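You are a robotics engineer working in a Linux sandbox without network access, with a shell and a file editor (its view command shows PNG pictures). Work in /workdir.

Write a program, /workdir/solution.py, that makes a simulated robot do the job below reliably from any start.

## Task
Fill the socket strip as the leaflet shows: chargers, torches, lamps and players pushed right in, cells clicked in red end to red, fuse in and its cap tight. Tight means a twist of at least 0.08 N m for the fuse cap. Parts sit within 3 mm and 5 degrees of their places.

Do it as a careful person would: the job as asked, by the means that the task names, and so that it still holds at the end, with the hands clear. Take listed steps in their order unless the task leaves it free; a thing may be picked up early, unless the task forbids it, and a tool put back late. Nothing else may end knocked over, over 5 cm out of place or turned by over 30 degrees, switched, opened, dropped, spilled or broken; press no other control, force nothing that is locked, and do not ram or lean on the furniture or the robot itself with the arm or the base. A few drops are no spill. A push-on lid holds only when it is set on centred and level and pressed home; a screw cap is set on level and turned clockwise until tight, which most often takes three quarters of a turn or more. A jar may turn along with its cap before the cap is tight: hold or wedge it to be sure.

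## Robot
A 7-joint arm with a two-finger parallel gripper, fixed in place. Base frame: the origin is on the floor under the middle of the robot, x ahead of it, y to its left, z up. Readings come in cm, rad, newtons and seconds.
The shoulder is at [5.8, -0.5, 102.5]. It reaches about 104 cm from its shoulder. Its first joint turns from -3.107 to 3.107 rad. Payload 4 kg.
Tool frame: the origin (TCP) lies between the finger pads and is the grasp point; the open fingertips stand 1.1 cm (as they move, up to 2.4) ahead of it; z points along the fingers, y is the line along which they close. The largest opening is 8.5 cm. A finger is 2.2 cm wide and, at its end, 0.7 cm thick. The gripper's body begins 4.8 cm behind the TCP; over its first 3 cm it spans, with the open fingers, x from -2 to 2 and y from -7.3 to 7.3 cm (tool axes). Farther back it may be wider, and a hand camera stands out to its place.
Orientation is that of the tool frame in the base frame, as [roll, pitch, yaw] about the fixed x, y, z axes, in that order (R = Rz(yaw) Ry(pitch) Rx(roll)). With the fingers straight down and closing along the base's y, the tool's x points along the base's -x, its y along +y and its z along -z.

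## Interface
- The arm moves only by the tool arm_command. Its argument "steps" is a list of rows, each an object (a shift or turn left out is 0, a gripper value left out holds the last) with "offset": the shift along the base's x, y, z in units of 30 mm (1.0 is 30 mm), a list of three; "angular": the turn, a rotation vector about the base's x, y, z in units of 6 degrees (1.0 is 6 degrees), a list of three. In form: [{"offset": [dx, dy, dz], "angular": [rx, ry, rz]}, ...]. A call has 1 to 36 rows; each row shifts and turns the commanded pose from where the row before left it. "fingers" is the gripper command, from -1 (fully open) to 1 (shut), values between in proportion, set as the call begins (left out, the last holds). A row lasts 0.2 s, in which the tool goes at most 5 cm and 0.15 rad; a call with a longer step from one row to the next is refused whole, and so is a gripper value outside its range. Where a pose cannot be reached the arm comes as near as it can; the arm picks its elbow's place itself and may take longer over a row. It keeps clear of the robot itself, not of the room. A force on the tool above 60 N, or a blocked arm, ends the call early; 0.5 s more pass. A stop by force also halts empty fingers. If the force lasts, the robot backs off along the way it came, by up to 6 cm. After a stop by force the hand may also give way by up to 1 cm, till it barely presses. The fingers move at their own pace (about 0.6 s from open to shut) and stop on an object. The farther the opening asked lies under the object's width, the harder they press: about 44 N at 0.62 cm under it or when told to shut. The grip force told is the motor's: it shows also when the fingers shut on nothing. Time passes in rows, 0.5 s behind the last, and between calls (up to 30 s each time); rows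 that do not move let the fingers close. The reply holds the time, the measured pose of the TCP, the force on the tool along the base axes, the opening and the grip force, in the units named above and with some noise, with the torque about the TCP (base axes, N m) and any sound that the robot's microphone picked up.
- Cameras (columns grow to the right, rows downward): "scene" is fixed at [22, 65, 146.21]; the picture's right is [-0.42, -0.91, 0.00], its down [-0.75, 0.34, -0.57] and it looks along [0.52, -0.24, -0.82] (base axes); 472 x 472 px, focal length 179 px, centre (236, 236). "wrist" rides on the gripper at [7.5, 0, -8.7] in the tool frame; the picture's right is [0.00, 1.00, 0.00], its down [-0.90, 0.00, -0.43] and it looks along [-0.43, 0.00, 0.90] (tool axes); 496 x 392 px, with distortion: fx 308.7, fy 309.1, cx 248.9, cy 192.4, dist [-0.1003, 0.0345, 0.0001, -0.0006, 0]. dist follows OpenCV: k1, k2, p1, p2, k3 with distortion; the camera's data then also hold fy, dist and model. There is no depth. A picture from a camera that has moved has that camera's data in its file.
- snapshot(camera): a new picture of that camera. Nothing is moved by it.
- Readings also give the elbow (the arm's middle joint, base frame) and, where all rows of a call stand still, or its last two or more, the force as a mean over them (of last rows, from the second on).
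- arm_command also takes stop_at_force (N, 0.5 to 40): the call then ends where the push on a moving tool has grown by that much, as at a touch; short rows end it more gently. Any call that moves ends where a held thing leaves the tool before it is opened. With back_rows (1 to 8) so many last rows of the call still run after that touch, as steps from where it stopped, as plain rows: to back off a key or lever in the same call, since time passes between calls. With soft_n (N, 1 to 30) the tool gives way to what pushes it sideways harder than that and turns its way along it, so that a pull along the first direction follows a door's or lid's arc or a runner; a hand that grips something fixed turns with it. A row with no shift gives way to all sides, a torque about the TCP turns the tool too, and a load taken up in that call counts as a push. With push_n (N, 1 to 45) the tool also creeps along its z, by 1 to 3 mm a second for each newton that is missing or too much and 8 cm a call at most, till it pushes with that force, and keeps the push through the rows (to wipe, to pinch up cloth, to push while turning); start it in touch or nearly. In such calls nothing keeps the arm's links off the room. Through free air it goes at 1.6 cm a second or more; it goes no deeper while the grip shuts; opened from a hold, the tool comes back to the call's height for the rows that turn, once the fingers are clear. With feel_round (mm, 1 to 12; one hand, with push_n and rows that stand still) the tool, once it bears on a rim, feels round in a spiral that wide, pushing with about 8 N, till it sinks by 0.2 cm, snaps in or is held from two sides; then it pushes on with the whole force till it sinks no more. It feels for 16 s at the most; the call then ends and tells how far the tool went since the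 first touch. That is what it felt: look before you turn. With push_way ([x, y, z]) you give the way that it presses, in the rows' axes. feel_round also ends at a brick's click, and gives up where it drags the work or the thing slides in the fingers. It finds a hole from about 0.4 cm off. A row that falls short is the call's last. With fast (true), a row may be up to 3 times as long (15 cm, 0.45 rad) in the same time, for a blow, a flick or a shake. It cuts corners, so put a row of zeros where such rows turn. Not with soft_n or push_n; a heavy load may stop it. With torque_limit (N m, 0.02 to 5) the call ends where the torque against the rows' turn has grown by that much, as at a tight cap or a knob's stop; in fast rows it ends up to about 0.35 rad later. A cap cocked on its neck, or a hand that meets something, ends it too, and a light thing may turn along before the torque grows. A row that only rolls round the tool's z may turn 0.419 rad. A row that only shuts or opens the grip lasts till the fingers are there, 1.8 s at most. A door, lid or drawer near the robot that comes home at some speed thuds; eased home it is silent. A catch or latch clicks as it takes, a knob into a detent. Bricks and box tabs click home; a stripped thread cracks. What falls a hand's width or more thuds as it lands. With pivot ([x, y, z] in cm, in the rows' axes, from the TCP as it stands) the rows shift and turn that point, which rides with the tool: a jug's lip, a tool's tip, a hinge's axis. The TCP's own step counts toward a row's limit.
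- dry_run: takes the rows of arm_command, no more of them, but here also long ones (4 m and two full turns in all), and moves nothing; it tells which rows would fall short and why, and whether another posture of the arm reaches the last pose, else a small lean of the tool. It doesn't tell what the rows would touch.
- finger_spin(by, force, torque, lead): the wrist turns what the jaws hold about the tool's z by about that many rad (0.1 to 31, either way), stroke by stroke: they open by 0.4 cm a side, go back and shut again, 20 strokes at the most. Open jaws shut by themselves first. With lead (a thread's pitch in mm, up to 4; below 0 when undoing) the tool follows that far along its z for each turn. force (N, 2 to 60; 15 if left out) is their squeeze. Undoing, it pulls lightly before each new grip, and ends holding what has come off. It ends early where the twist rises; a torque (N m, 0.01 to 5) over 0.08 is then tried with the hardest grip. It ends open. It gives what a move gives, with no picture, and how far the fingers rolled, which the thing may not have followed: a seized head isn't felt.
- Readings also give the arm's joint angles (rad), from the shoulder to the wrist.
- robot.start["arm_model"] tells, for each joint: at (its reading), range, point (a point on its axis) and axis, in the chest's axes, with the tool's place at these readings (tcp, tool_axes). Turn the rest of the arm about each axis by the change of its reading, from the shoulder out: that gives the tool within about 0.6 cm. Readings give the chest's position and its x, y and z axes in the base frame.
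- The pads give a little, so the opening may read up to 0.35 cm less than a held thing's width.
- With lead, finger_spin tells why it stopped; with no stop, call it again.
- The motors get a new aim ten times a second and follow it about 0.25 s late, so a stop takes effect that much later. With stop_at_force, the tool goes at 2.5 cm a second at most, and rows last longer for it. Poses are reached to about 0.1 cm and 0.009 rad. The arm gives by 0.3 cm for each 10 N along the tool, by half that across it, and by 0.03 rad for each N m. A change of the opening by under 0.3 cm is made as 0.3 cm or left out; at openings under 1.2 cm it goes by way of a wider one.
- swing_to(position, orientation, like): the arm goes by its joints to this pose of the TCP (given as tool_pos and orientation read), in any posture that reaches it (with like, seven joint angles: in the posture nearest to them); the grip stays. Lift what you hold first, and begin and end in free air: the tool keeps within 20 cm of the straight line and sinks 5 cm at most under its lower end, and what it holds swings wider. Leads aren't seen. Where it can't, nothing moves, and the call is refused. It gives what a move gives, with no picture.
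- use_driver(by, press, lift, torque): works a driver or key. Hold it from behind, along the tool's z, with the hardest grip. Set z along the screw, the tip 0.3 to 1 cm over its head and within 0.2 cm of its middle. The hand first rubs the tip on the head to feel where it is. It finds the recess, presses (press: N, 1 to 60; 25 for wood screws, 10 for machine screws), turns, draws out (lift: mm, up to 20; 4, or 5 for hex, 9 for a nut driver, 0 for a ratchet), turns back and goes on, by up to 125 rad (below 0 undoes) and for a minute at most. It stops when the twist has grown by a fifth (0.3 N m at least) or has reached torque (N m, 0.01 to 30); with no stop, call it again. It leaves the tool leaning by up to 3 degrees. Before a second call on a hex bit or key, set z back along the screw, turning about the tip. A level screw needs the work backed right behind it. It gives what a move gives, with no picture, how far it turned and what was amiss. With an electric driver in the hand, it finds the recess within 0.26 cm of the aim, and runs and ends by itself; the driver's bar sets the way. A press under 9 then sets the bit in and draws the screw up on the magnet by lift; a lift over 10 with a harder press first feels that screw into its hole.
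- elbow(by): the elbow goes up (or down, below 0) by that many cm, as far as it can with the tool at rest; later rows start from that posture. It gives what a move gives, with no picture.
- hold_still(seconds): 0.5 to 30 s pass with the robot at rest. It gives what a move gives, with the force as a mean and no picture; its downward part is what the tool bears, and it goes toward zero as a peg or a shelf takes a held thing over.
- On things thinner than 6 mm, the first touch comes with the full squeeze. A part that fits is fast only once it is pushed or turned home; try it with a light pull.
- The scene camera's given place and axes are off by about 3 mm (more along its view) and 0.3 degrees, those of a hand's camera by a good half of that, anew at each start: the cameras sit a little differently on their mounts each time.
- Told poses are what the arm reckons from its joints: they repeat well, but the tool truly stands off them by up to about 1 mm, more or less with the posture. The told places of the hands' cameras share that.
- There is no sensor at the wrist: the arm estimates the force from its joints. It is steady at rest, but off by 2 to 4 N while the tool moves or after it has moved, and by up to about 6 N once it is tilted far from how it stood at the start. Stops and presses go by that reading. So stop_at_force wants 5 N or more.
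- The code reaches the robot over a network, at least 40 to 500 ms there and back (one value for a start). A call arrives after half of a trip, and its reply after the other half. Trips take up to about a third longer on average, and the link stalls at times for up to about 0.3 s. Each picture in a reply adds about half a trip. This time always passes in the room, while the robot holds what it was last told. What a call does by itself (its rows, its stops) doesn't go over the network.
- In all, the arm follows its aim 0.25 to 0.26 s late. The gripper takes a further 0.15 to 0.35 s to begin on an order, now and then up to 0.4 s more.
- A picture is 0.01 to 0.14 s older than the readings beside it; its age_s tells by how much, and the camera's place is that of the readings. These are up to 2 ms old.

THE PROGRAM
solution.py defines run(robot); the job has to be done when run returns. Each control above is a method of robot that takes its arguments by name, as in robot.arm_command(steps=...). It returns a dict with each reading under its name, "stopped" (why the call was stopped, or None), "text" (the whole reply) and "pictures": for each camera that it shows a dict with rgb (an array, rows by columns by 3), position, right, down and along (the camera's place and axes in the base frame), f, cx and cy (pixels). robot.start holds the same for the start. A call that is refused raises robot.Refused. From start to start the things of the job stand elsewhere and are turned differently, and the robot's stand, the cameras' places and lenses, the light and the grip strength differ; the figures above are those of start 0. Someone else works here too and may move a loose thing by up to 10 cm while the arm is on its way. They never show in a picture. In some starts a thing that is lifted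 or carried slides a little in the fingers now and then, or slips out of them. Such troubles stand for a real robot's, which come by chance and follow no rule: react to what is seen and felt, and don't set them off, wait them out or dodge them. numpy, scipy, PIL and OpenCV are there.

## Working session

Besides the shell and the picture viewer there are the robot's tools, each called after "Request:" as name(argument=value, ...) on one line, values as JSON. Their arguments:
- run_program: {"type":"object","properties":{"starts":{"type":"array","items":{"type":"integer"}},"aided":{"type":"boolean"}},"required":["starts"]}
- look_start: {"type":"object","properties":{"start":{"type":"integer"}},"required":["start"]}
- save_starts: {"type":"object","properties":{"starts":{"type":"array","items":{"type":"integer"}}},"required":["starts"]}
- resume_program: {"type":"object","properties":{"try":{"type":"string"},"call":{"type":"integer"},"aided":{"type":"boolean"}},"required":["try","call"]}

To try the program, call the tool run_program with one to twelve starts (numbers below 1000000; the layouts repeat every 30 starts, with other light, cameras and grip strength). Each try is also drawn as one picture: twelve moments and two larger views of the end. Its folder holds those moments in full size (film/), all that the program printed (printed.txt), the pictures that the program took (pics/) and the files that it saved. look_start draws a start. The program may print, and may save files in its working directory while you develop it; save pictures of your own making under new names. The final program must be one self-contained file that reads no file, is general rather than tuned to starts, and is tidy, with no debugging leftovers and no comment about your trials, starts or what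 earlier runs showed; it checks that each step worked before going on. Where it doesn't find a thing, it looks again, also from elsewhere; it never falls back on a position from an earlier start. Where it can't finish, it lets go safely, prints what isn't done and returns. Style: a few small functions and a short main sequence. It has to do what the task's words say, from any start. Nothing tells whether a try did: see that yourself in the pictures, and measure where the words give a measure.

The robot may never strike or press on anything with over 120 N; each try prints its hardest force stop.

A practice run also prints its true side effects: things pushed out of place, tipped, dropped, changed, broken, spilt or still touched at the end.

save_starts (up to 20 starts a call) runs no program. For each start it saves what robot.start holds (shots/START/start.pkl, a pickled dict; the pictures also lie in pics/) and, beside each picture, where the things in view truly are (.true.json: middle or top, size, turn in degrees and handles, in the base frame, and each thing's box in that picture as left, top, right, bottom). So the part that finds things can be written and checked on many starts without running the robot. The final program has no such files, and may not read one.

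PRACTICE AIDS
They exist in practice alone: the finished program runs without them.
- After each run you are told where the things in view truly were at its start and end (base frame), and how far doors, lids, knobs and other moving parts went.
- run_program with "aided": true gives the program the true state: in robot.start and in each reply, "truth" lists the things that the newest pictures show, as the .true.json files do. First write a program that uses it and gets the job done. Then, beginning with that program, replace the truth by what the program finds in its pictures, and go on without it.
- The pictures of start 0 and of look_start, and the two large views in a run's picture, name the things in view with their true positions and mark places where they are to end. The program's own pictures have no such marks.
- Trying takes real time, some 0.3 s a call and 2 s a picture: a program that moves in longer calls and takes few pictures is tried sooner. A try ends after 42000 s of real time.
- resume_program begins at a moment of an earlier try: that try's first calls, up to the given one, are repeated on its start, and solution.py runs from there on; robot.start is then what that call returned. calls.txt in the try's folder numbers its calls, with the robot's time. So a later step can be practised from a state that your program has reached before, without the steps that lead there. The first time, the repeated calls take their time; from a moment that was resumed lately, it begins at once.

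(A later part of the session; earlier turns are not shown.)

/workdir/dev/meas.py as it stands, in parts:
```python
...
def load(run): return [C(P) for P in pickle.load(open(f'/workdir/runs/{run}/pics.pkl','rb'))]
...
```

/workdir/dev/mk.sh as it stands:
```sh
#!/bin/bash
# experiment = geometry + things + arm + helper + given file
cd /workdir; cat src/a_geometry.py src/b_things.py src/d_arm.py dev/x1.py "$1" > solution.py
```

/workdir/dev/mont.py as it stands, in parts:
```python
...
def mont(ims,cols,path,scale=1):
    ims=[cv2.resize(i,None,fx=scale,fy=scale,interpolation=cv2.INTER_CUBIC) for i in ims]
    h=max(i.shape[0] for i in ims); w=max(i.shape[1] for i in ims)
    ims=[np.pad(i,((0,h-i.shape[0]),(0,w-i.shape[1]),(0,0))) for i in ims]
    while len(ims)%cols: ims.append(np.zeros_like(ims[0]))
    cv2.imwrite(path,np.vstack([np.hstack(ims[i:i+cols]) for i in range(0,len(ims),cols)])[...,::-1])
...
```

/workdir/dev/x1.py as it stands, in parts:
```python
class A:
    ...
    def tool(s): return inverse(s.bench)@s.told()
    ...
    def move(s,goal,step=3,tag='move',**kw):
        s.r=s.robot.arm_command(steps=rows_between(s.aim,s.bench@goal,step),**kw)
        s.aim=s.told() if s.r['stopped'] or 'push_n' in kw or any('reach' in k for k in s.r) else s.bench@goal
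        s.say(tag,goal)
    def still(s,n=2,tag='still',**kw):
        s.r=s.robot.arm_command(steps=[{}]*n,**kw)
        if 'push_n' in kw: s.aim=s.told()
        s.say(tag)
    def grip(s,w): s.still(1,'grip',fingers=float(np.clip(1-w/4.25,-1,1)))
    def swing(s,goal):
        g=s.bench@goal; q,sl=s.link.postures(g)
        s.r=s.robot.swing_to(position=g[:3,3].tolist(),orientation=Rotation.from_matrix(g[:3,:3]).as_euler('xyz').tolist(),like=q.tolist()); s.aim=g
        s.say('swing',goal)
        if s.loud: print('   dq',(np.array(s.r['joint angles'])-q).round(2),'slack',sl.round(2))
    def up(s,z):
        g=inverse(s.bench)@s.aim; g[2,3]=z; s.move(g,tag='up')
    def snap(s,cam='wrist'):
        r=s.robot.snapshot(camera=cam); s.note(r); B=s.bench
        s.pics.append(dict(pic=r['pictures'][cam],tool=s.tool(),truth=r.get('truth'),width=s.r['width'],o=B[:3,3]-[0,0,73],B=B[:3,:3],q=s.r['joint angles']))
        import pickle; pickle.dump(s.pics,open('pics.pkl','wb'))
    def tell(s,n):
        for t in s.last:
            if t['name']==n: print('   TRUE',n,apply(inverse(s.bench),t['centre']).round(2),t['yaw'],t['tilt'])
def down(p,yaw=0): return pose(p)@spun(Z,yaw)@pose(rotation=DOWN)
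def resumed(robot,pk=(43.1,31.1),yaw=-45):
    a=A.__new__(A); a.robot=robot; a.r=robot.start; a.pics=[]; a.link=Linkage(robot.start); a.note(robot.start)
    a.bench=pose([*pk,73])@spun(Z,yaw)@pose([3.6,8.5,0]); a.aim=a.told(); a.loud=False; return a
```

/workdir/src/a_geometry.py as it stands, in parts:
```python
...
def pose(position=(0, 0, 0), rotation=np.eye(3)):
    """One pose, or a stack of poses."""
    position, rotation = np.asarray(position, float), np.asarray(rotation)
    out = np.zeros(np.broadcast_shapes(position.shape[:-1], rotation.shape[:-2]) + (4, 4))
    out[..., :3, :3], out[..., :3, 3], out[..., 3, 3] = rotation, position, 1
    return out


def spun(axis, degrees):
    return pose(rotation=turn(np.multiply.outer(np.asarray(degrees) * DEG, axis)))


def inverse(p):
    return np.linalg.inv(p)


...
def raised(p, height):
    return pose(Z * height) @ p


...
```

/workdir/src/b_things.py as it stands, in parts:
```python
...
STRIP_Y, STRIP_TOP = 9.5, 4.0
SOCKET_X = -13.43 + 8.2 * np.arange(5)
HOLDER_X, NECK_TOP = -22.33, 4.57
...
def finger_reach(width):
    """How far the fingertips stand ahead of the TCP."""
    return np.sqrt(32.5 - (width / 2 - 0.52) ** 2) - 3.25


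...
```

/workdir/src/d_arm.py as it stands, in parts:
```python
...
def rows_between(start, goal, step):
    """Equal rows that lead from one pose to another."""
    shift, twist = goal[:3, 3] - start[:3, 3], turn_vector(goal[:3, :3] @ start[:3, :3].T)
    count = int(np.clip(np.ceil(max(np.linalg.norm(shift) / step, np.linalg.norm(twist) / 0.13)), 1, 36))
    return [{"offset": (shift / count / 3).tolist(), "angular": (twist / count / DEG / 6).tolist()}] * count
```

View /workdir/pics/a.png

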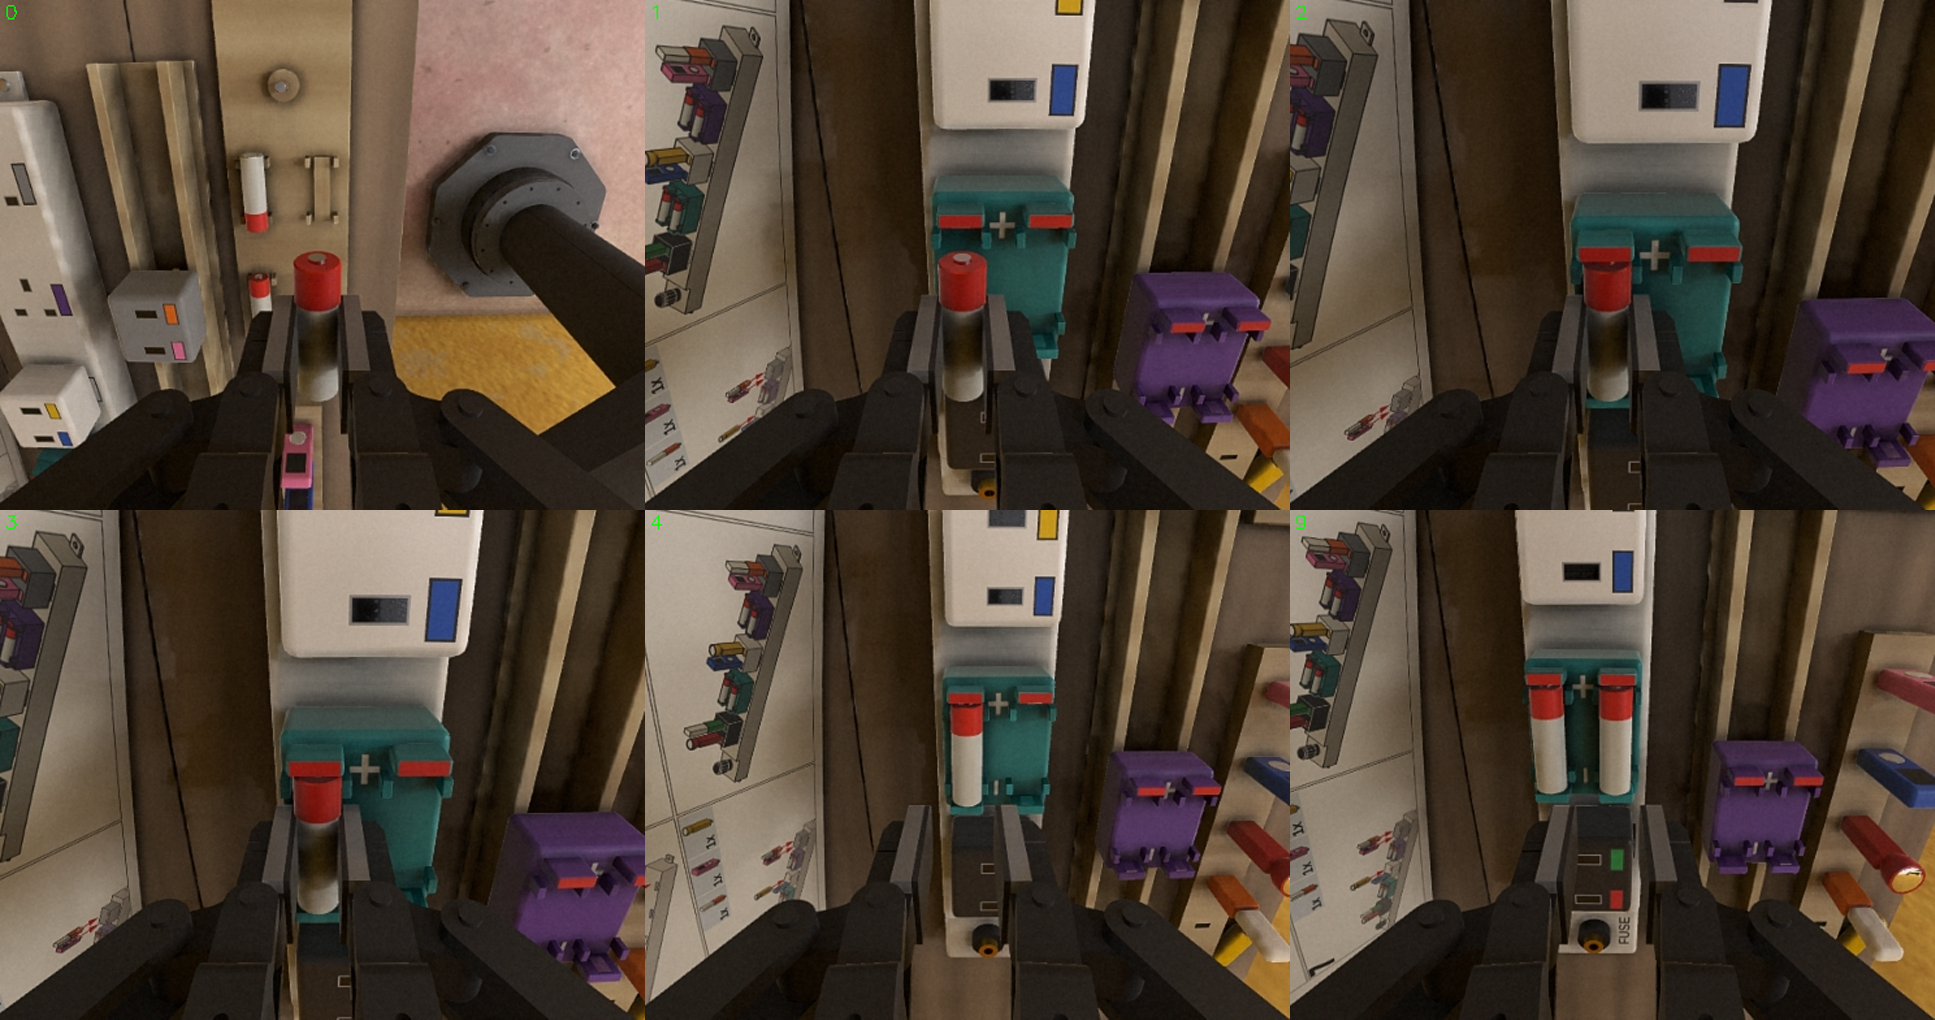

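```bash
cd /workdir; python - <<'E'
import cv2,glob,numpy as np,sys
sys.path.insert(0,'dev'); from mont import mont
ims=[cv2.imread(f)[...,::-1] for f in sorted(glob.glob('runs/004_start1/pics/*wrist.png'))[1:]]
mont(ims,4,'pics/a.png',1.0)
E
```

```text
(no output)
```

View /workdir/pics/a.png

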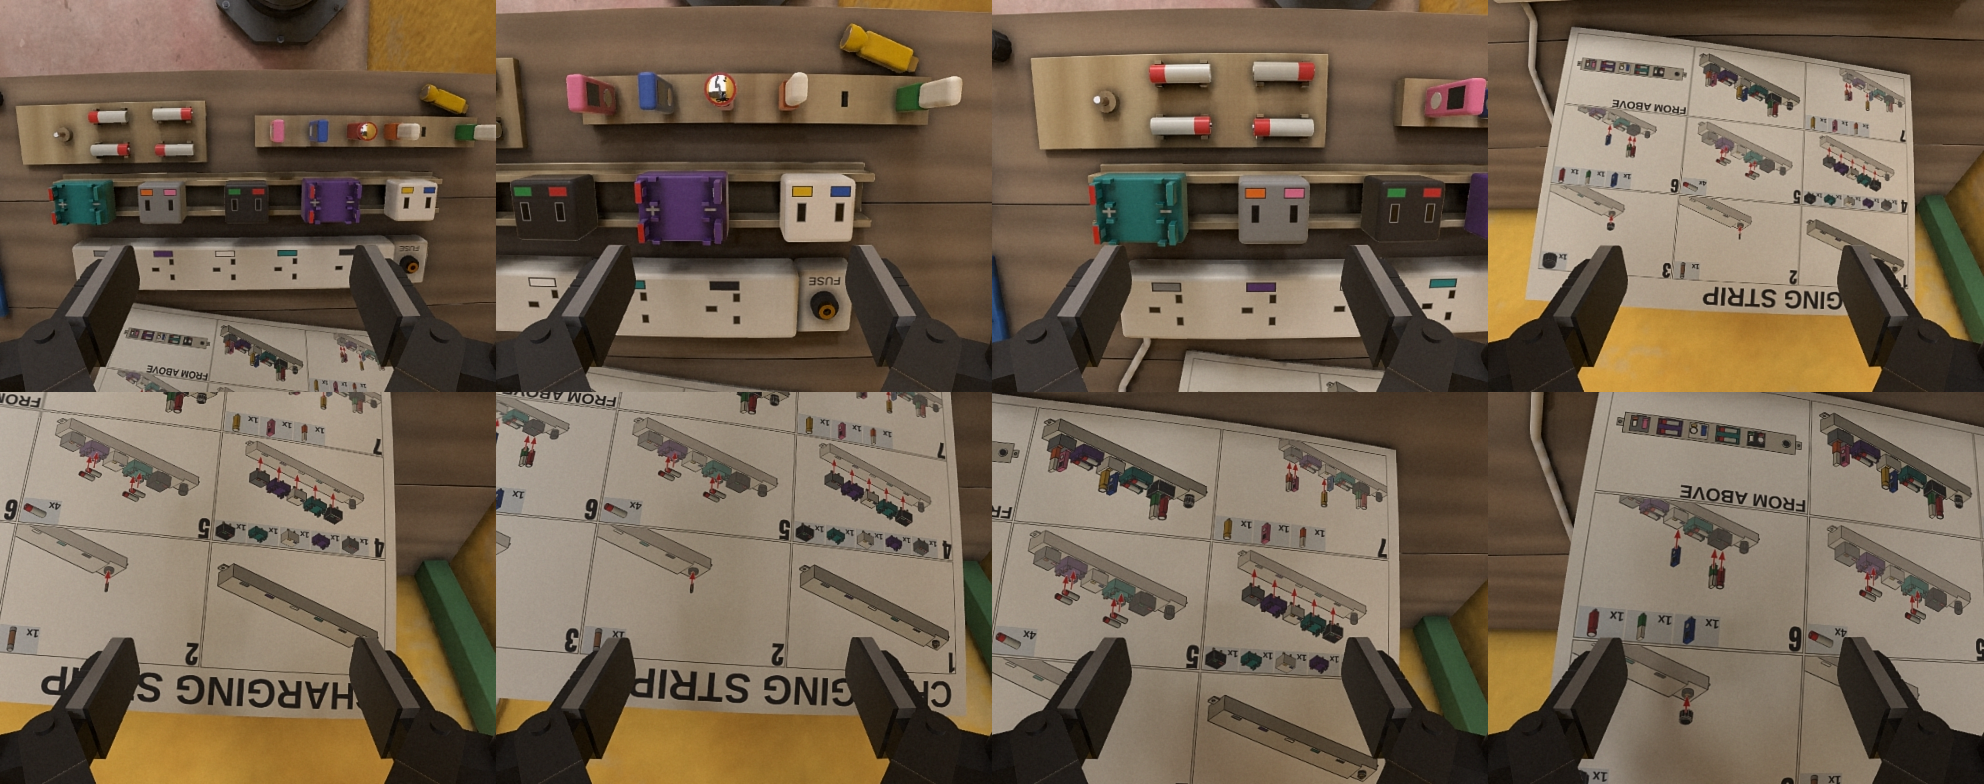

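```bash
cd /workdir; python - <<'E'
import json
t=json.load(open('shots/1/pics/000_scene.true.json')); print({k:(v if k!='things' else len(v)) for k,v in t.items()}); print([x for x in t['things'] if 'rech' in x['name']][0]); print(sorted({x['name'] for x in t['things']}))
E
cat > dev/e5.py <<'E'
def run(robot):
    a=resumed(robot)
    x=SOCKET_X[1]
    def log(z):
        a.r=robot.arm_command(steps=rows_between(a.aim,a.bench@down([x,y,z]),1)+[{}]*3); a.aim=a.bench@down([x,y,z])
        return (round(z,2),float(round(a.tool()[2,3],2)),a.r.get('mean force',a.r['ft_force'])[2],a.r.get('heard',''))
    y=11
    a.grip(2.0); a.move(down([x,y,12])); a.move(down([x,y,9.7])); a.grip(0)
    print('up',[log(z) for z in np.arange(9.8,10.9,.1).tolist()])
    print('down',[log(z) for z in np.arange(10.6,8.3,-.15).tolist()])
    print('up',[log(z) for z in np.arange(9.5,10.9,.1).tolist()])
    a.move(down([x,y,9.7])); a.grip(2); a.up(14)
    y=8
    a.move(down([x,y,12])); a.move(down([x,y,9.7])); a.grip(0); a.up(12); 
    for lean in (-11,11):
        g=down([x,y,9.7]); c=pose([x,y,7.47]); g=c@spun(X,lean)@inverse(c)@g; a.move(raised(g,2)); a.loud=True
        a.move(raised(g,-.1),stop_at_force=6); a.move(raised(g,-1.2),step=.3); a.snap(); a.move(raised(g,.3),step=.3); a.loud=False; a.move(raised(g,2))
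        print([(t['yaw'],t['tilt']) for t in a.last if 'rech' in t['name'] and t['centre'][2]>78])
E
dev/mk.sh dev/e5.py
```

```text
{'time_s': 0.0, 'things': 16}
{'name': 'rechargeable cell', 'centre': [53.9, 23.5, 74.9], 'size': [5.0, 1.4, 1.4], 'yaw': -45.0, 'tilt': 8, 'foot_top_z': [74.1, 75.7]}
['black usb charger', 'blue usb player', 'fuse', 'green usb lamp', 'grey usb charger', 'orange usb lamp', 'pink usb player', 'purple cell charger', 'rechargeable cell', 'red usb torch', 'teal cell charger', 'white usb charger', 'yellow usb torch']
```

Request:
resume_program(try="010_start1", call=138, aided=true)

```text
start 1: the program ran to its end; ended at 397 s after 65 calls; force stops 0; side effects: cs cell2 is still touched; picture: runs/012_start1/film.png
truly, at the start (base frame, cm): fuse middle [62.9, 11.3, 75.1], turned -45.0 degrees; black usb charger middle [51.7, 34.5, 76.7], turned -45.0 degrees; red usb torch middle [36.0, 38.2, 77.1], turned -45.0 degrees; green usb lamp middle [25.4, 48.8, 77.7], turned -45.0 degrees; teal cell charger middle [66.4, 19.9, 76.9], turned -45.0 degrees; rechargeable cell middle [53.9, 23.5, 74.9], turned -45.0 degrees; rechargeable cell middle [50.7, 20.3, 74.9], turned 135.0 degrees; white usb charger middle [37.0, 49.2, 76.7], turned -45.0 degrees; blue usb player middle [39.6, 34.7, 76.9], turned -45.0 degrees; yellow usb torch middle [23.7, 44.7, 73.8], turned 117.0 degrees; purple cell charger middle [44.3, 41.9, 76.9], turned -45.0 degrees; rechargeable cell middle [59.8, 17.4, 74.9], turned 135.0 degrees; rechargeable cell middle [56.8, 14.4, 74.9], turned -45.0 degrees; grey usb charger middle [59.1, 27.2, 76.7], turned -45.0 degrees; pink usb player middle [43.1, 31.1, 76.9], turned -45.0 degrees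; orange usb lamp middle [32.5, 41.7, 77.7], turned -45.0 degrees
truly, at the end (base frame, cm): black usb charger middle [49.0, 50.7, 77.7], turned -45.0 degrees; red usb torch middle [36.0, 38.2, 77.1], turned -45.0 degrees; green usb lamp middle [25.4, 48.8, 77.7], turned -45.0 degrees; teal cell charger middle [54.7, 45.0, 77.9], turned -45.0 degrees; rechargeable cell middle [50.7, 20.3, 74.9], turned 135.0 degrees; white usb charger middle [60.6, 39.1, 77.7], turned -45.0 degrees; blue usb player middle [39.6, 34.7, 76.9], turned -45.0 degrees; yellow usb torch middle [23.7, 44.7, 73.8], turned 117.0 degrees; purple cell charger middle [44.3, 41.9, 76.9], turned -45.0 degrees; rechargeable cell middle [53.7, 43.9, 82.5], turned -45.0 degrees; rechargeable cell middle [55.8, 46.1, 80.5], turned -45.0 degrees; grey usb charger middle [59.1, 27.2, 76.7], turned -45.0 degrees; pink usb player middle [43.1, 31.1, 76.9], turned -45.0 degrees; orange usb lamp middle [32.5, 41.7, 77.7], turned -45.0 degrees; fuse cap middle [66.6, 0.3, 74.1], turned 45.0 degrees; leaflet middle [71.9, 55.7, 86.3], turned -54.0 degrees
up [(9.8, 9.76, -1.84, ''), (9.9, 9.87, -1.84, ''), (10.0, 9.97, -1.48, ''), (10.1, 10.04, -1.37, ''), (10.2, 10.1, -1.26, ''), (10.3, 10.25, -0.88, ''), (10.4, 10.34, -0.76, ''), (10.5, 10.4, -0.74, ''), (10.6, 10.59, -1.11, ''), (10.7, 10.69, -0.9, ''), (10.8, 10.76, -0.42, '')]
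down [(10.6, 10.53, 0.04, ''), (10.45, 10.43, 0.24, ''), (10.3, 10.22, -0.02, ''), (10.15, 10.12, -0.44, ''), (10.0, 9.92, -0.31, ''), (9.85, 9.82, -0.8, ''), (9.7, 9.68, 0.1, ''), (9.55, 9.68, 2.08, ''), (9.4, 9.67, 4.86, ''), (9.25, 9.67, 5.61, ''), (9.1, 9.67, 7.74, ''), (8.95, 9.66, 9.5, ''), (8.8, 9.66, 11.61, ''), (8.65, 9.66, 13.38, ''), (8.5, 9.66, 15.47, ''), (8.35, 9.66, 16.85, '')]
up [(9.5, 9.66, 3.87, ''), (9.6, 9.66, 2.56, ''), (9.7, 9.64, 0.59, ''), (9.8, 9.74, -0.8, ''), (9.9, 9.84, -1.0, ''), (10.0, 9.93, -1.36, ''), (10.1, 10.03, -1.58, ''), (10.2, 10.19, -1.17, ''), (10.3, 10.27, -0.43, ''), (10.4, 10.34, -0.78, ''), (10.5, 10.46, -2.02, ''), (10.6, 10.52, -1.67, ''), (10.7, 10.64, -1.55, ''), (10.8, 10.72, -1.69, ''), (10.9, 10.81, -2.27, '')]
move t 381.8 [-5.25  8.43  9.66] err [-0.02  0.    0.1 ] [0.  0.1 0.1] F [1.1, -1.3, 2.1] T 0.17 w 1.4 49.7  
move t 383.5 [-5.26  8.44  9.66] err [-0.03  0.01  1.2 ] [0.1 0.1 0.1] F [-2.4, -4.6, 17.1] T 0.13 w 1.4 49.7  
move t 386.1 [-5.25  8.42  9.94] err [-0.02 -0.   -0.02] [0.  0.2 0.1] F [0.9, 0.3, -1.1] T 0.1 w 1.4 49.9  
[(-45.0, 21), (-45.0, 11)]
move t 391.0 [-5.23  7.6   9.65] err [-0.    0.03  0.09] [0.  0.1 0.2] F [-0.3, 0.8, 1.8] T 0.05 w 1.4 50.0  
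move t 392.7 [-5.23  7.65  9.64] err [0.   0.08 1.18] [0.3 0.1 0.3] F [-4.8, -3.2, 17.3] T -0.11 w 1.4 49.4  
move t 395.2 [-5.22  7.54  9.89] err [ 0.01 -0.03 -0.07] [-0.1  0.1  0.3] F [0.3, 1.2, -1.5] T 0.07 w 1.4 49.9  
[(-45.0, 1), (-45.0, 11)]
```

```bash
cd /workdir
cat > dev/e6.py <<'E'
def run(robot):
    a=resumed(robot)
    def pick(p,z,w,yaw=0):
        a.up(18); a.swing(down([p[0],p[1],18],yaw)); a.grip(w+1.0); a.move(down([p[0],p[1],z+2],yaw)); a.move(down([p[0],p[1],z],yaw),stop_at_force=6); a.grip(0); a.up(18)
    for c,k,w in (([-10.39,0],3,5.2),([10.45,.03],4,4.8)):
        z=3.9+finger_reach(w); pick(c,z,w); x,y=SOCKET_X[k],STRIP_Y
        a.swing(down([x,y,18])); a.move(down([x,y,z+4])); a.move(down([x,y,z+1]),stop_at_force=6); a.still(3,push_n=40,feel_round=4); print(k,a.r.get('heard'),a.tool()[:3,3].round(2)); a.grip(w+1.2)
    bays=[(SOCKET_X[k],STRIP_Y+s) for k in (1,3) for s in (-1.5,1.5)]
    for c,yaw in (([9.41,-6.24],0),([9.41,-10.76],180),([17.9,-6.38],180),([17.9,-10.62],0)):
        z=1.55+finger_reach(1.44); pick(c,z,1.4,yaw); zs=z+5.6; a.swing(down([*bays[0],18])); stuck=False
        for b in bays:
            a.up(12.5); a.move(down([*b,12.5])); out=[]
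            for dz,kw in ((.6,{}),(-.2,dict(stop_at_force=5)),(-2.4,{}),(0,{}),(1,dict(stop_at_force=5))):
                a.move(down([*b,zs+dz]),step=.4,**kw); out.append((float(round(a.tool()[2,3]-zs,2)),a.r['ft_force'][2],bool(a.r['stopped']),a.r.get('heard','')))
            print(c,np.round(b,1),a.r['width'],out)
        a.up(18); a.swing(down([*c,18],yaw)); a.move(down([*c,z+.1],yaw),stop_at_force=6); a.grip(2.2)
    a.up(18)
E
dev/mk.sh dev/e6.py
```

```text
(no output)
```

Request:
resume_program(try="009_start1", call=58, aided=true)

```text
start 1: the program crashed; ended at 146 s after 20 calls; force stops 0; side effects: cs grey charger is still touched; picture: runs/013_start1/film.png
truly, at the start (base frame, cm): fuse middle [62.9, 11.3, 75.1], turned -45.0 degrees; black usb charger middle [51.7, 34.5, 76.7], turned -45.0 degrees; red usb torch middle [36.0, 38.2, 77.1], turned -45.0 degrees; green usb lamp middle [25.4, 48.8, 77.7], turned -45.0 degrees; teal cell charger middle [66.4, 19.9, 76.9], turned -45.0 degrees; rechargeable cell middle [53.9, 23.5, 74.9], turned -45.0 degrees; rechargeable cell middle [50.7, 20.3, 74.9], turned 135.0 degrees; white usb charger middle [37.0, 49.2, 76.7], turned -45.0 degrees; blue usb player middle [39.6, 34.7, 76.9], turned -45.0 degrees; yellow usb torch middle [23.7, 44.7, 73.8], turned 117.0 degrees; purple cell charger middle [44.3, 41.9, 76.9], turned -45.0 degrees; rechargeable cell middle [59.8, 17.4, 74.9], turned 135.0 degrees; rechargeable cell middle [56.8, 14.4, 74.9], turned -45.0 degrees; grey usb charger middle [59.1, 27.2, 76.7], turned -45.0 degrees; pink usb player middle [43.1, 31.1, 76.9], turned -45.0 degrees; orange usb lamp middle [32.5, 41.7, 77.7], turned -45.0 degrees
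truly, at the end (base frame, cm): black usb charger middle [49.0, 50.7, 77.7], turned -45.0 degrees; red usb torch middle [36.0, 38.2, 77.1], turned -45.0 degrees; green usb lamp middle [25.4, 48.8, 77.7], turned -45.0 degrees; teal cell charger middle [54.7, 45.0, 77.9], turned -45.0 degrees; rechargeable cell middle [53.9, 23.5, 74.9], turned -45.0 degrees; rechargeable cell middle [50.7, 20.3, 74.9], turned 135.0 degrees; white usb charger middle [60.6, 39.1, 77.7], turned -45.0 degrees; blue usb player middle [39.6, 34.7, 76.9], turned -45.0 degrees; yellow usb torch middle [23.7, 44.7, 73.8], turned 117.0 degrees; purple cell charger middle [66.3, 33.4, 77.9], turned -45.0 degrees; rechargeable cell middle [59.8, 17.4, 74.9], turned 135.0 degrees; rechargeable cell middle [56.8, 14.4, 74.9], turned -45.0 degrees; grey usb charger middle [59.0, 27.1, 88.7], turned -45.0 degrees; pink usb player middle [43.1, 31.1, 76.9], turned -45.0 degrees; orange usb lamp middle [32.5, 41.7, 77.7], turned -45.0 degrees; fuse cap middle [66.6, 0.3, 74.1], turned 45.0 degrees
3 snap [11.24  9.55  6.96]
Traceback (most recent call last):
  File "solution.py", line 370, in run
    a.swing(down([x,y,18])); a.move(down([x,y,z+4])); a.move(down([x,y,z+1]),stop_at_force=6); a.still(3,push_n=40,feel_round=4); print(k,a.r.get('heard'),a.tool()[:3,3].round(2)); a.grip(w+1.2)
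    ~~~~~~~^^^^^^^^^^^^^^^^
  File "solution.py", line 348, in swing
    s.r=s.robot.swing_to(position=g[:3,3].tolist(),orientation=Rotation.from_matrix(g[:3,:3]).as_euler('xyz').tolist(),like=q.tolist()); s.aim=g
        ~~~~~~~~~~~~~~~~^^^^^^^^^^^^^^^^^^^^^^^^^^^^^^^^^^^^^^^^^^^^^^^^^^^^^^^^^^^^^^^^^^^^^^^^^^^^^^^^^^^^^^^^^^^^^^^^^^^^^^^^^^^^^^^
Refused: it found no way there; nothing moved
```

```bash
cd /workdir; sed -i 's/a.swing(down(\[x,y,18\])); a.move(down(\[x,y,z+4\]))/a.swing(down([x,y-4,18])); a.move(down([x,y,12])); a.move(down([x,y,z+4]))/; s/a.up(18); a.swing(down(\[p\[0\],p\[1\],18\],yaw)); a.grip/a.up(14); a.swing(down([p[0],p[1],18],yaw)); a.grip/' dev/e6.py; dev/mk.sh dev/e6.py
python - <<'E'
import json,numpy as np,pickle
for s in range(30):
    t=json.load(open(f'/workdir/shots/{s}/pics/000_scene.true.json'))['things']; d=pickle.load(open(f'/workdir/shots/{s}/start.pkl','rb'))
    pk=[x for x in t if 'pink' in x['name']][0]; a=np.radians(pk['yaw']); u=np.array([np.cos(a),np.sin(a)]); v=np.array([-u[1],u[0]])
    o=np.array(pk['centre'][:2])+3.6*u+8.5*v; r=np.array([(np.array([6,0])-o)@u,(np.array([6,0])-o)@v])
    print(s,int(pk['yaw']),r.round(0),[float(round(np.hypot(k-r[0],9.5-r[1]),1)) for k in (-22.3,-13.4,3,19.4)],d['chest position'][2],end=' | ' if s%2==0 else '\n')
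E
```

```text
0 -45 [  7. -62.] [77.1, 74.2, 71.4, 72.3] 102.47 | 1 -45 [ -8. -57.] [67.8, 66.5, 67.1, 71.6] 102.48
2 -135 [ -6. -57.] [68.2, 66.7, 67.0, 71.1] 102.49 | 3 -45 [ -3. -57.] [69.0, 67.1, 66.5, 69.9] 102.49
4 -90 [-12. -50.] [60.4, 59.5, 61.4, 67.3] 102.47 | 5 -45 [ -8. -52.] [63.0, 61.5, 62.2, 67.1] 102.48
6 -45 [ -8. -62.] [72.7, 71.5, 72.1, 76.3] 102.47 | 7 -45 [ -8. -47.] [58.2, 56.6, 57.4, 62.6] 102.47
8 -45 [ -8. -52.] [63.0, 61.5, 62.2, 67.1] 102.5 | 9 -45 [  2. -57.] [70.7, 68.1, 66.3, 68.5] 102.46
10 -45 [ -3. -62.] [73.9, 72.0, 71.5, 74.6] 102.47 | 11 -45 [  2. -52.] [66.0, 63.2, 61.3, 63.6] 102.48
12 -45 [ -8. -62.] [72.8, 71.5, 72.1, 76.3] 102.48 | 13 -45 [ -8. -47.] [58.2, 56.6, 57.4, 62.6] 102.48
14 -45 [ -3. -57.] [69.1, 67.1, 66.6, 69.9] 102.47 | 15 -45 [ -8. -47.] [58.2, 56.6, 57.4, 62.6] 102.48
16 -135 [ -6. -57.] [68.2, 66.7, 67.0, 71.1] 102.49 | 17 -45 [ -8. -47.] [58.2, 56.6, 57.4, 62.6] 102.49
18 -45 [  7. -52.] [68.0, 64.6, 61.4, 62.5] 102.47 | 19 -45 [ -8. -62.] [72.8, 71.5, 72.1, 76.3] 102.5
20 -45 [  2. -62.] [75.3, 72.9, 71.3, 73.3] 102.47 | 21 -45 [ -3. -52.] [64.3, 62.2, 61.6, 65.2] 102.48
22 -45 [  2. -52.] [66.0, 63.2, 61.3, 63.6] 102.5 | 23 -45 [  7. -57.] [72.5, 69.3, 66.4, 67.3] 102.47
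24 -45 [ -8. -52.] [63.0, 61.5, 62.2, 67.1] 102.49 | 25 -45 [ -3. -57.] [69.0, 67.1, 66.5, 69.9] 102.5
26 -45 [ -3. -57.] [69.1, 67.1, 66.6, 69.9] 102.47 | 27 -45 [ -3. -47.] [59.5, 57.2, 56.6, 60.5] 102.5
28 -45 [ -8. -62.] [72.8, 71.5, 72.1, 76.3] 102.48 | 29 -45 [  2. -62.] [75.3, 72.9, 71.3, 73.3] 102.49
```

Request:
resume_program(try="009_start1", call=58, aided=true)

```text
start 1: the program ran to its end; ended at 520 s after 187 calls; force stops 0; side effects: none; picture: runs/014_start1/film.png
truly, at the start (base frame, cm): fuse middle [62.9, 11.3, 75.1], turned -45.0 degrees; black usb charger middle [51.7, 34.5, 76.7], turned -45.0 degrees; red usb torch middle [36.0, 38.2, 77.1], turned -45.0 degrees; green usb lamp middle [25.4, 48.8, 77.7], turned -45.0 degrees; teal cell charger middle [66.4, 19.9, 76.9], turned -45.0 degrees; rechargeable cell middle [53.9, 23.5, 74.9], turned -45.0 degrees; rechargeable cell middle [50.7, 20.3, 74.9], turned 135.0 degrees; white usb charger middle [37.0, 49.2, 76.7], turned -45.0 degrees; blue usb player middle [39.6, 34.7, 76.9], turned -45.0 degrees; yellow usb torch middle [23.7, 44.7, 73.8], turned 117.0 degrees; purple cell charger middle [44.3, 41.9, 76.9], turned -45.0 degrees; rechargeable cell middle [59.8, 17.4, 74.9], turned 135.0 degrees; rechargeable cell middle [56.8, 14.4, 74.9], turned -45.0 degrees; grey usb charger middle [59.1, 27.2, 76.7], turned -45.0 degrees; pink usb player middle [43.1, 31.1, 76.9], turned -45.0 degrees; orange usb lamp middle [32.5, 41.7, 77.7], turned -45.0 degrees
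truly, at the end (base frame, cm): fuse middle [62.9, 11.3, 75.1], turned -45.0 degrees; black usb charger middle [49.0, 50.7, 77.7], turned -45.0 degrees; red usb torch middle [36.0, 38.2, 77.1], turned -45.0 degrees; green usb lamp middle [25.4, 48.8, 77.7], turned -45.0 degrees; teal cell charger middle [54.7, 45.0, 77.9], turned -45.0 degrees; rechargeable cell middle [52.6, 22.9, 74.8], turned -13.0 degrees; rechargeable cell middle [50.8, 20.5, 74.9], turned 135.0 degrees; white usb charger middle [60.6, 39.1, 77.7], turned -45.0 degrees; blue usb player middle [39.6, 34.7, 76.9], turned -45.0 degrees; yellow usb torch middle [23.7, 44.7, 73.8], turned 117.0 degrees; purple cell charger middle [66.3, 33.4, 77.9], turned -45.0 degrees; rechargeable cell middle [59.9, 17.6, 74.9], turned 135.0 degrees; rechargeable cell middle [56.8, 14.4, 74.9], turned -45.0 degrees; grey usb charger middle [72.2, 27.5, 77.7], turned -45.0 degrees; pink usb player middle [43.1, 31.1, 76.9], turned -45.0 degrees; orange usb lamp middle [32.5, 41.7, 77.7], turned -45.0 degrees
 (-0.16, 1.1, False, ''), (-0.4, 28.0, False, ''), (0.02, 0.1, False, ''), (1.0, -3.1, False, '')]
[9.41, -6.24] [-5.2 11. ] 0.0 [(0.56, 0.1, False, ''), (-0.18, -0.1, False, ''), (-0.41, 26.4, False, ''), (-0.03, -1.0, False, ''), (1.0, -0.8, False, '')]
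[9.41, -6.24] [11.2  8. ] 0.0 [(0.59, -0.5, False, ''), (-0.25, -0.5, False, ''), (-0.4, 25.2, False, ''), (0.05, -0.6, False, ''), (0.99, -2.6, False, '')]
[9.41, -6.24] [11.2 11. ] 0.0 [(0.57, -1.7, False, ''), (-0.21, -0.4, False, ''), (-0.4, 24.8, False, ''), (-0.04, -0.7, False, ''), (0.99, -2.1, False, '')]
[9.41, -10.76] [-5.2  8. ] 1.36 [(0.62, -1.0, False, ''), (0.49, -1.2, True, ''), (-0.24, 28.4, False, 'snap'), (-0.19, -2.8, False, ''), (-0.09, 1.5, True, '')]
[9.41, -10.76] [-5.2 11. ] 1.4 [(0.58, -1.4, False, ''), (-0.16, 1.2, False, ''), (-0.27, 27.5, False, ''), (-0.21, -1.9, False, ''), (0.95, -3.4, False, '')]
[9.41, -10.76] [11.2  8. ] 1.4 [(0.51, -0.8, False, ''), (0.24, -1.5, True, ''), (-0.29, 26.4, False, 'snap'), (-0.29, -4.5, False, ''), (-0.06, 1.2, True, '')]
[9.41, -10.76] [11.2 11. ] 1.36 [(0.52, 0.5, False, ''), (-0.19, 0.5, False, ''), (-0.29, 26.6, False, ''), (-0.22, -1.8, False, ''), (0.9, -1.4, False, '')]
[17.9, -6.38] [-5.2  8. ] 1.36 [(0.56, 0.4, False, ''), (0.06, 2.1, False, ''), (-0.34, 27.6, False, ''), (-0.07, -1.5, False, ''), (1.01, -1.5, False, '')]
[17.9, -6.38] [-5.2 11. ] 1.36 [(0.56, 0.0, False, ''), (0.14, 0.9, True, ''), (-0.35, 25.1, False, 'snap'), (-0.29, -5.0, False, ''), (1.0, -1.1, False, 'pop')]
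[17.9, -6.38] [11.2  8. ] 1.36 [(0.62, 0.2, False, ''), (-0.16, 0.8, False, ''), (-0.37, 25.0, False, ''), (0.05, -2.7, False, ''), (1.03, -3.5, False, '')]
[17.9, -6.38] [11.2 11. ] 1.36 [(0.55, -0.5, False, ''), (0.16, 3.5, False, ''), (-0.35, 24.7, False, 'snap'), (-0.29, -4.4, False, ''), (1.02, -1.2, False, 'pop')]
[17.9, -10.62] [-5.2  8. ] 1.4 [(0.61, -1.4, False, ''), (0.41, -2.5, True, ''), (-0.27, 26.8, False, 'snap'), (-0.18, -4.8, False, ''), (1.16, -2.7, False, 'pop')]
[17.9, -10.62] [-5.2 11. ] 1.36 [(0.65, 1.5, False, ''), (-0.17, 1.1, False, ''), (-0.29, 26.7, False, ''), (0.12, -0.9, False, ''), (1.11, -2.4, False, '')]
[17.9, -10.62] [11.2  8. ] 1.36 [(0.63, -0.8, False, ''), (0.23, 2.8, False, ''), (-0.3, 23.8, False, 'snap'), (-0.22, -6.3, False, ''), (1.03, 0.0, False, 'pop')]
[17.9, -10.62] [11.2 11. ] 1.36 [(0.59, -0.6, False, ''), (-0.18, -0.3, False, ''), (-0.31, 25.5, False, ''), (-0.03, -1.9, False, ''), (1.09, -2.4, False, '')]
```

```bash
cd /workdir
head -3 runs/014_start1/printed.txt | cut -c1-250
```

```text
3 snap [11.15  9.56  6.96]
4 snap [19.44  9.55  7.06]
[9.41, -6.24] [-5.2  8. ] 0.0 [(0.57, -0.2, False, ''), (-0.16, 1.1, False, ''), (-0.4, 28.0, False, ''), (0.02, 0.1, False, ''), (1.0, -3.1, False, '')]
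```

View /workdir/runs/014_start1/film.png

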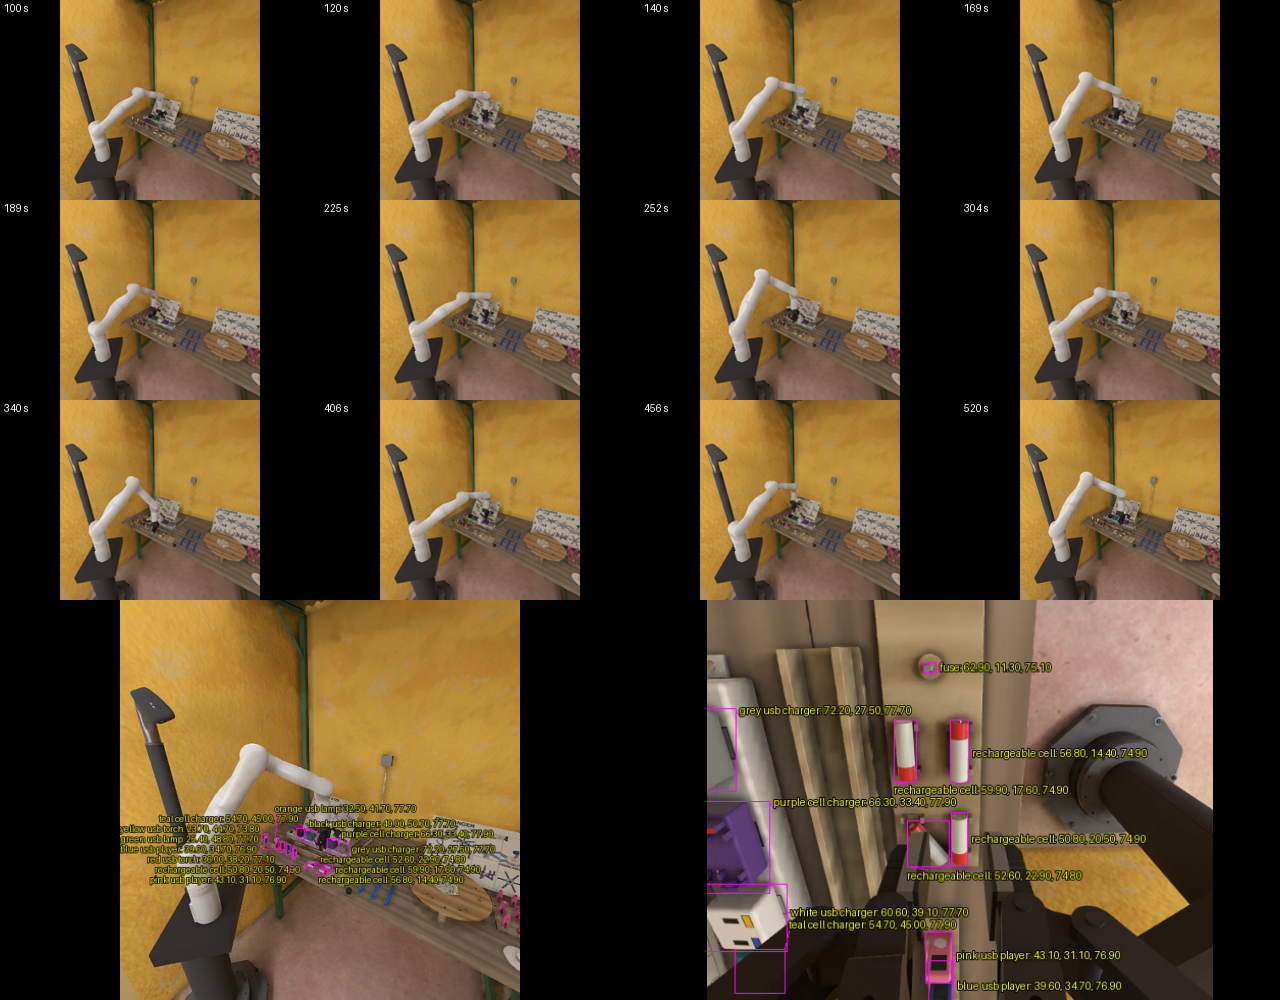

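```bash
cd /workdir; sed -n 30,41p runs/008_start1/calls.txt; cat > dev/e7.py <<'E'
def run(robot):
    a=resumed(robot); z=4.6+finger_reach(2.6); p=[HOLDER_X,STRIP_Y+.02,z]
    a.move(down(p,0)); a.grip(0)
    def log(yaw):
        g=a.bench@down(p,yaw); a.r=robot.arm_command(steps=rows_between(a.aim,g,1)+[{}]*2); a.aim=g; t=a.tool()
        return (yaw,float(round(np.degrees(np.arctan2(t[1,0],t[0,0])),1)),a.r['ft_torque'][2],a.r.get('heard',''))
    print('undo',[log(y) for y in [.5,1,1.5,2,3,4,6,8,12,16,24,32,40]])
    print('do',[log(y) for y in [38,32,24,16,12,8,4,2,0,-2,-4,-6,-8,-12,-16,-20,-25,-30,-35,-40,-45,-50,-55,-60]])
    a.snap(); a.tell('fuse cap'); a.grip(4); a.up(16)
E
dev/mk.sh dev/e7.py
```

```text
30 54.8 s snapshot
31 57.0 s arm_command
32 58.5 s arm_command
33 58.9 s snapshot
34 119.0 s finger_spin
35 119.4 s snapshot
36 133.1 s finger_spin
37 133.5 s snapshot
38 145.8 s finger_spin
39 146.1 s snapshot
40 148.2 s arm_command
41 148.5 s snapshot
```

Request:
resume_program(try="008_start1", call=40, aided=true)

```text
start 1: the program ran to its end; ended at 213 s after 42 calls; force stops 0; side effects: none; picture: runs/015_start1/film.png
truly, at the start (base frame, cm): fuse middle [62.9, 11.3, 75.1], turned -45.0 degrees; black usb charger middle [51.7, 34.5, 76.7], turned -45.0 degrees; red usb torch middle [36.0, 38.2, 77.1], turned -45.0 degrees; green usb lamp middle [25.4, 48.8, 77.7], turned -45.0 degrees; teal cell charger middle [66.4, 19.9, 76.9], turned -45.0 degrees; rechargeable cell middle [53.9, 23.5, 74.9], turned -45.0 degrees; rechargeable cell middle [50.7, 20.3, 74.9], turned 135.0 degrees; white usb charger middle [37.0, 49.2, 76.7], turned -45.0 degrees; blue usb player middle [39.6, 34.7, 76.9], turned -45.0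 degrees; yellow usb torch middle [23.7, 44.7, 73.8], turned 117.0 degrees; purple cell charger middle [44.3, 41.9, 76.9], turned -45.0 degrees; rechargeable cell middle [59.8, 17.4, 74.9], turned 135.0 degrees; rechargeable cell middle [56.8, 14.4, 74.9], turned -45.0 degrees; grey usb charger middle [59.1, 27.2, 76.7], turned -45.0 degrees; pink usb player middle [43.1, 31.1, 76.9], turned -45.0 degrees; orange usb lamp middle [32.5, 41.7, 77.7], turned -45.0 degrees
truly, at the end (base frame, cm): black usb charger middle [51.7, 34.5, 76.7], turned -45.0 degrees; red usb torch middle [36.0, 38.2, 77.1], turned -45.0 degrees; green usb lamp middle [25.4, 48.8, 77.7], turned -45.0 degrees; teal cell charger middle [66.4, 19.9, 76.9], turned -45.0 degrees; rechargeable cell middle [50.7, 20.3, 74.9], turned 135.0 degrees; white usb charger middle [37.0, 49.2, 76.7], turned -45.0 degrees; blue usb player middle [39.6, 34.7, 76.9], turned -45.0 degrees; yellow usb torch middle [23.7, 44.7, 73.8], turned 117.0 degrees; purple cell charger middle [44.3, 41.9, 76.9], turned -45.0 degrees; rechargeable cell middle [59.8, 17.4, 74.9], turned 135.0 degrees; rechargeable cell middle [56.8, 14.4, 74.9], turned -45.0 degrees; grey usb charger middle [59.1, 27.2, 76.7], turned -45.0 degrees; pink usb player middle [43.1, 31.1, 76.9], turned -45.0 degrees; orange usb lamp middle [32.5, 41.7, 77.7], turned -45.0 degrees; fuse cap middle [42.6, 57.1, 78.1], turned 45.0 degrees; leaflet middle [71.9, 55.7, 86.3], turned -54.0 degrees
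undo [(0.5, 0.2, -0.14, ''), (1, 0.9, -0.25, ''), (1.5, 1.6, -0.13, ''), (2, 1.9, -0.1, ''), (3, 2.6, -0.16, ''), (4, 4.0, -0.18, ''), (6, 5.8, -0.05, ''), (8, 7.8, -0.07, ''), (12, 12.0, 0.01, ''), (16, 15.9, -0.02, ''), (24, 24.2, -0.12, ''), (32, 32.2, -0.03, ''), (40, 40.2, -0.01, '')]
do [(38, 38.3, -0.03, ''), (32, 31.9, -0.06, ''), (24, 24.2, -0.03, ''), (16, 16.3, 0.04, ''), (12, 12.2, 0.14, ''), (8, 8.3, -0.03, ''), (4, 4.2, 0.12, ''), (2, 2.1, 0.15, ''), (0, 0.1, -0.02, ''), (-2, -1.8, 0.0, ''), (-4, -3.9, 0.2, ''), (-6, -5.7, 0.15, ''), (-8, -7.6, 0.12, ''), (-12, -11.7, 0.17, ''), (-16, -15.2, 0.5, ''), (-20, -18.7, 0.59, ''), (-25, -24.0, 0.53, ''), (-30, -29.1, 0.54, ''), (-35, -34.3, 0.38, ''), (-40, -39.6, 0.09, ''), (-45, -44.1, 0.38, ''), (-50, -48.8, 0.71, ''), (-55, -53.9, 0.38, ''), (-60, -59.3, 0.5, '')]
   TRUE fuse cap [-22.34   9.53   5.1 ] 45.0 0
```

```bash
cd /workdir
cat > dev/e8.py <<'E'
def run(robot):
    a=A(robot); a.grip(0); r=finger_reach(0)
    def tr(g):
        try: a.swing(g)
        except robot.Refused as e: print('refused',e)
    tr(down([-5,0,18])); a.move(down([-4.8,0,4+r]))
    tr(down([5,0,4+r])); a.up(20); a.snap(); a.tell('black usb charger')
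    tr(down([-20,-8,14+r])); tr(down([30,-8,14+r])); tr(down([30,-8,14+r],170)); tr(down([30,-8,14+r],30))
    tr(pose([0,0,22])@spun(Y,60)@down([0,0,0],180)); tr(pose([0,0,22])@spun(Y,-60)@down([0,0,0],0)); tr(pose([0,0,22])@spun(Y,-60)@down([0,0,0],0)); tr(pose([-39,0,22])@spun(Y,-60)@down([0,0,0],0))
E
dev/mk.sh dev/e8.py
```

```text
(no output)
```

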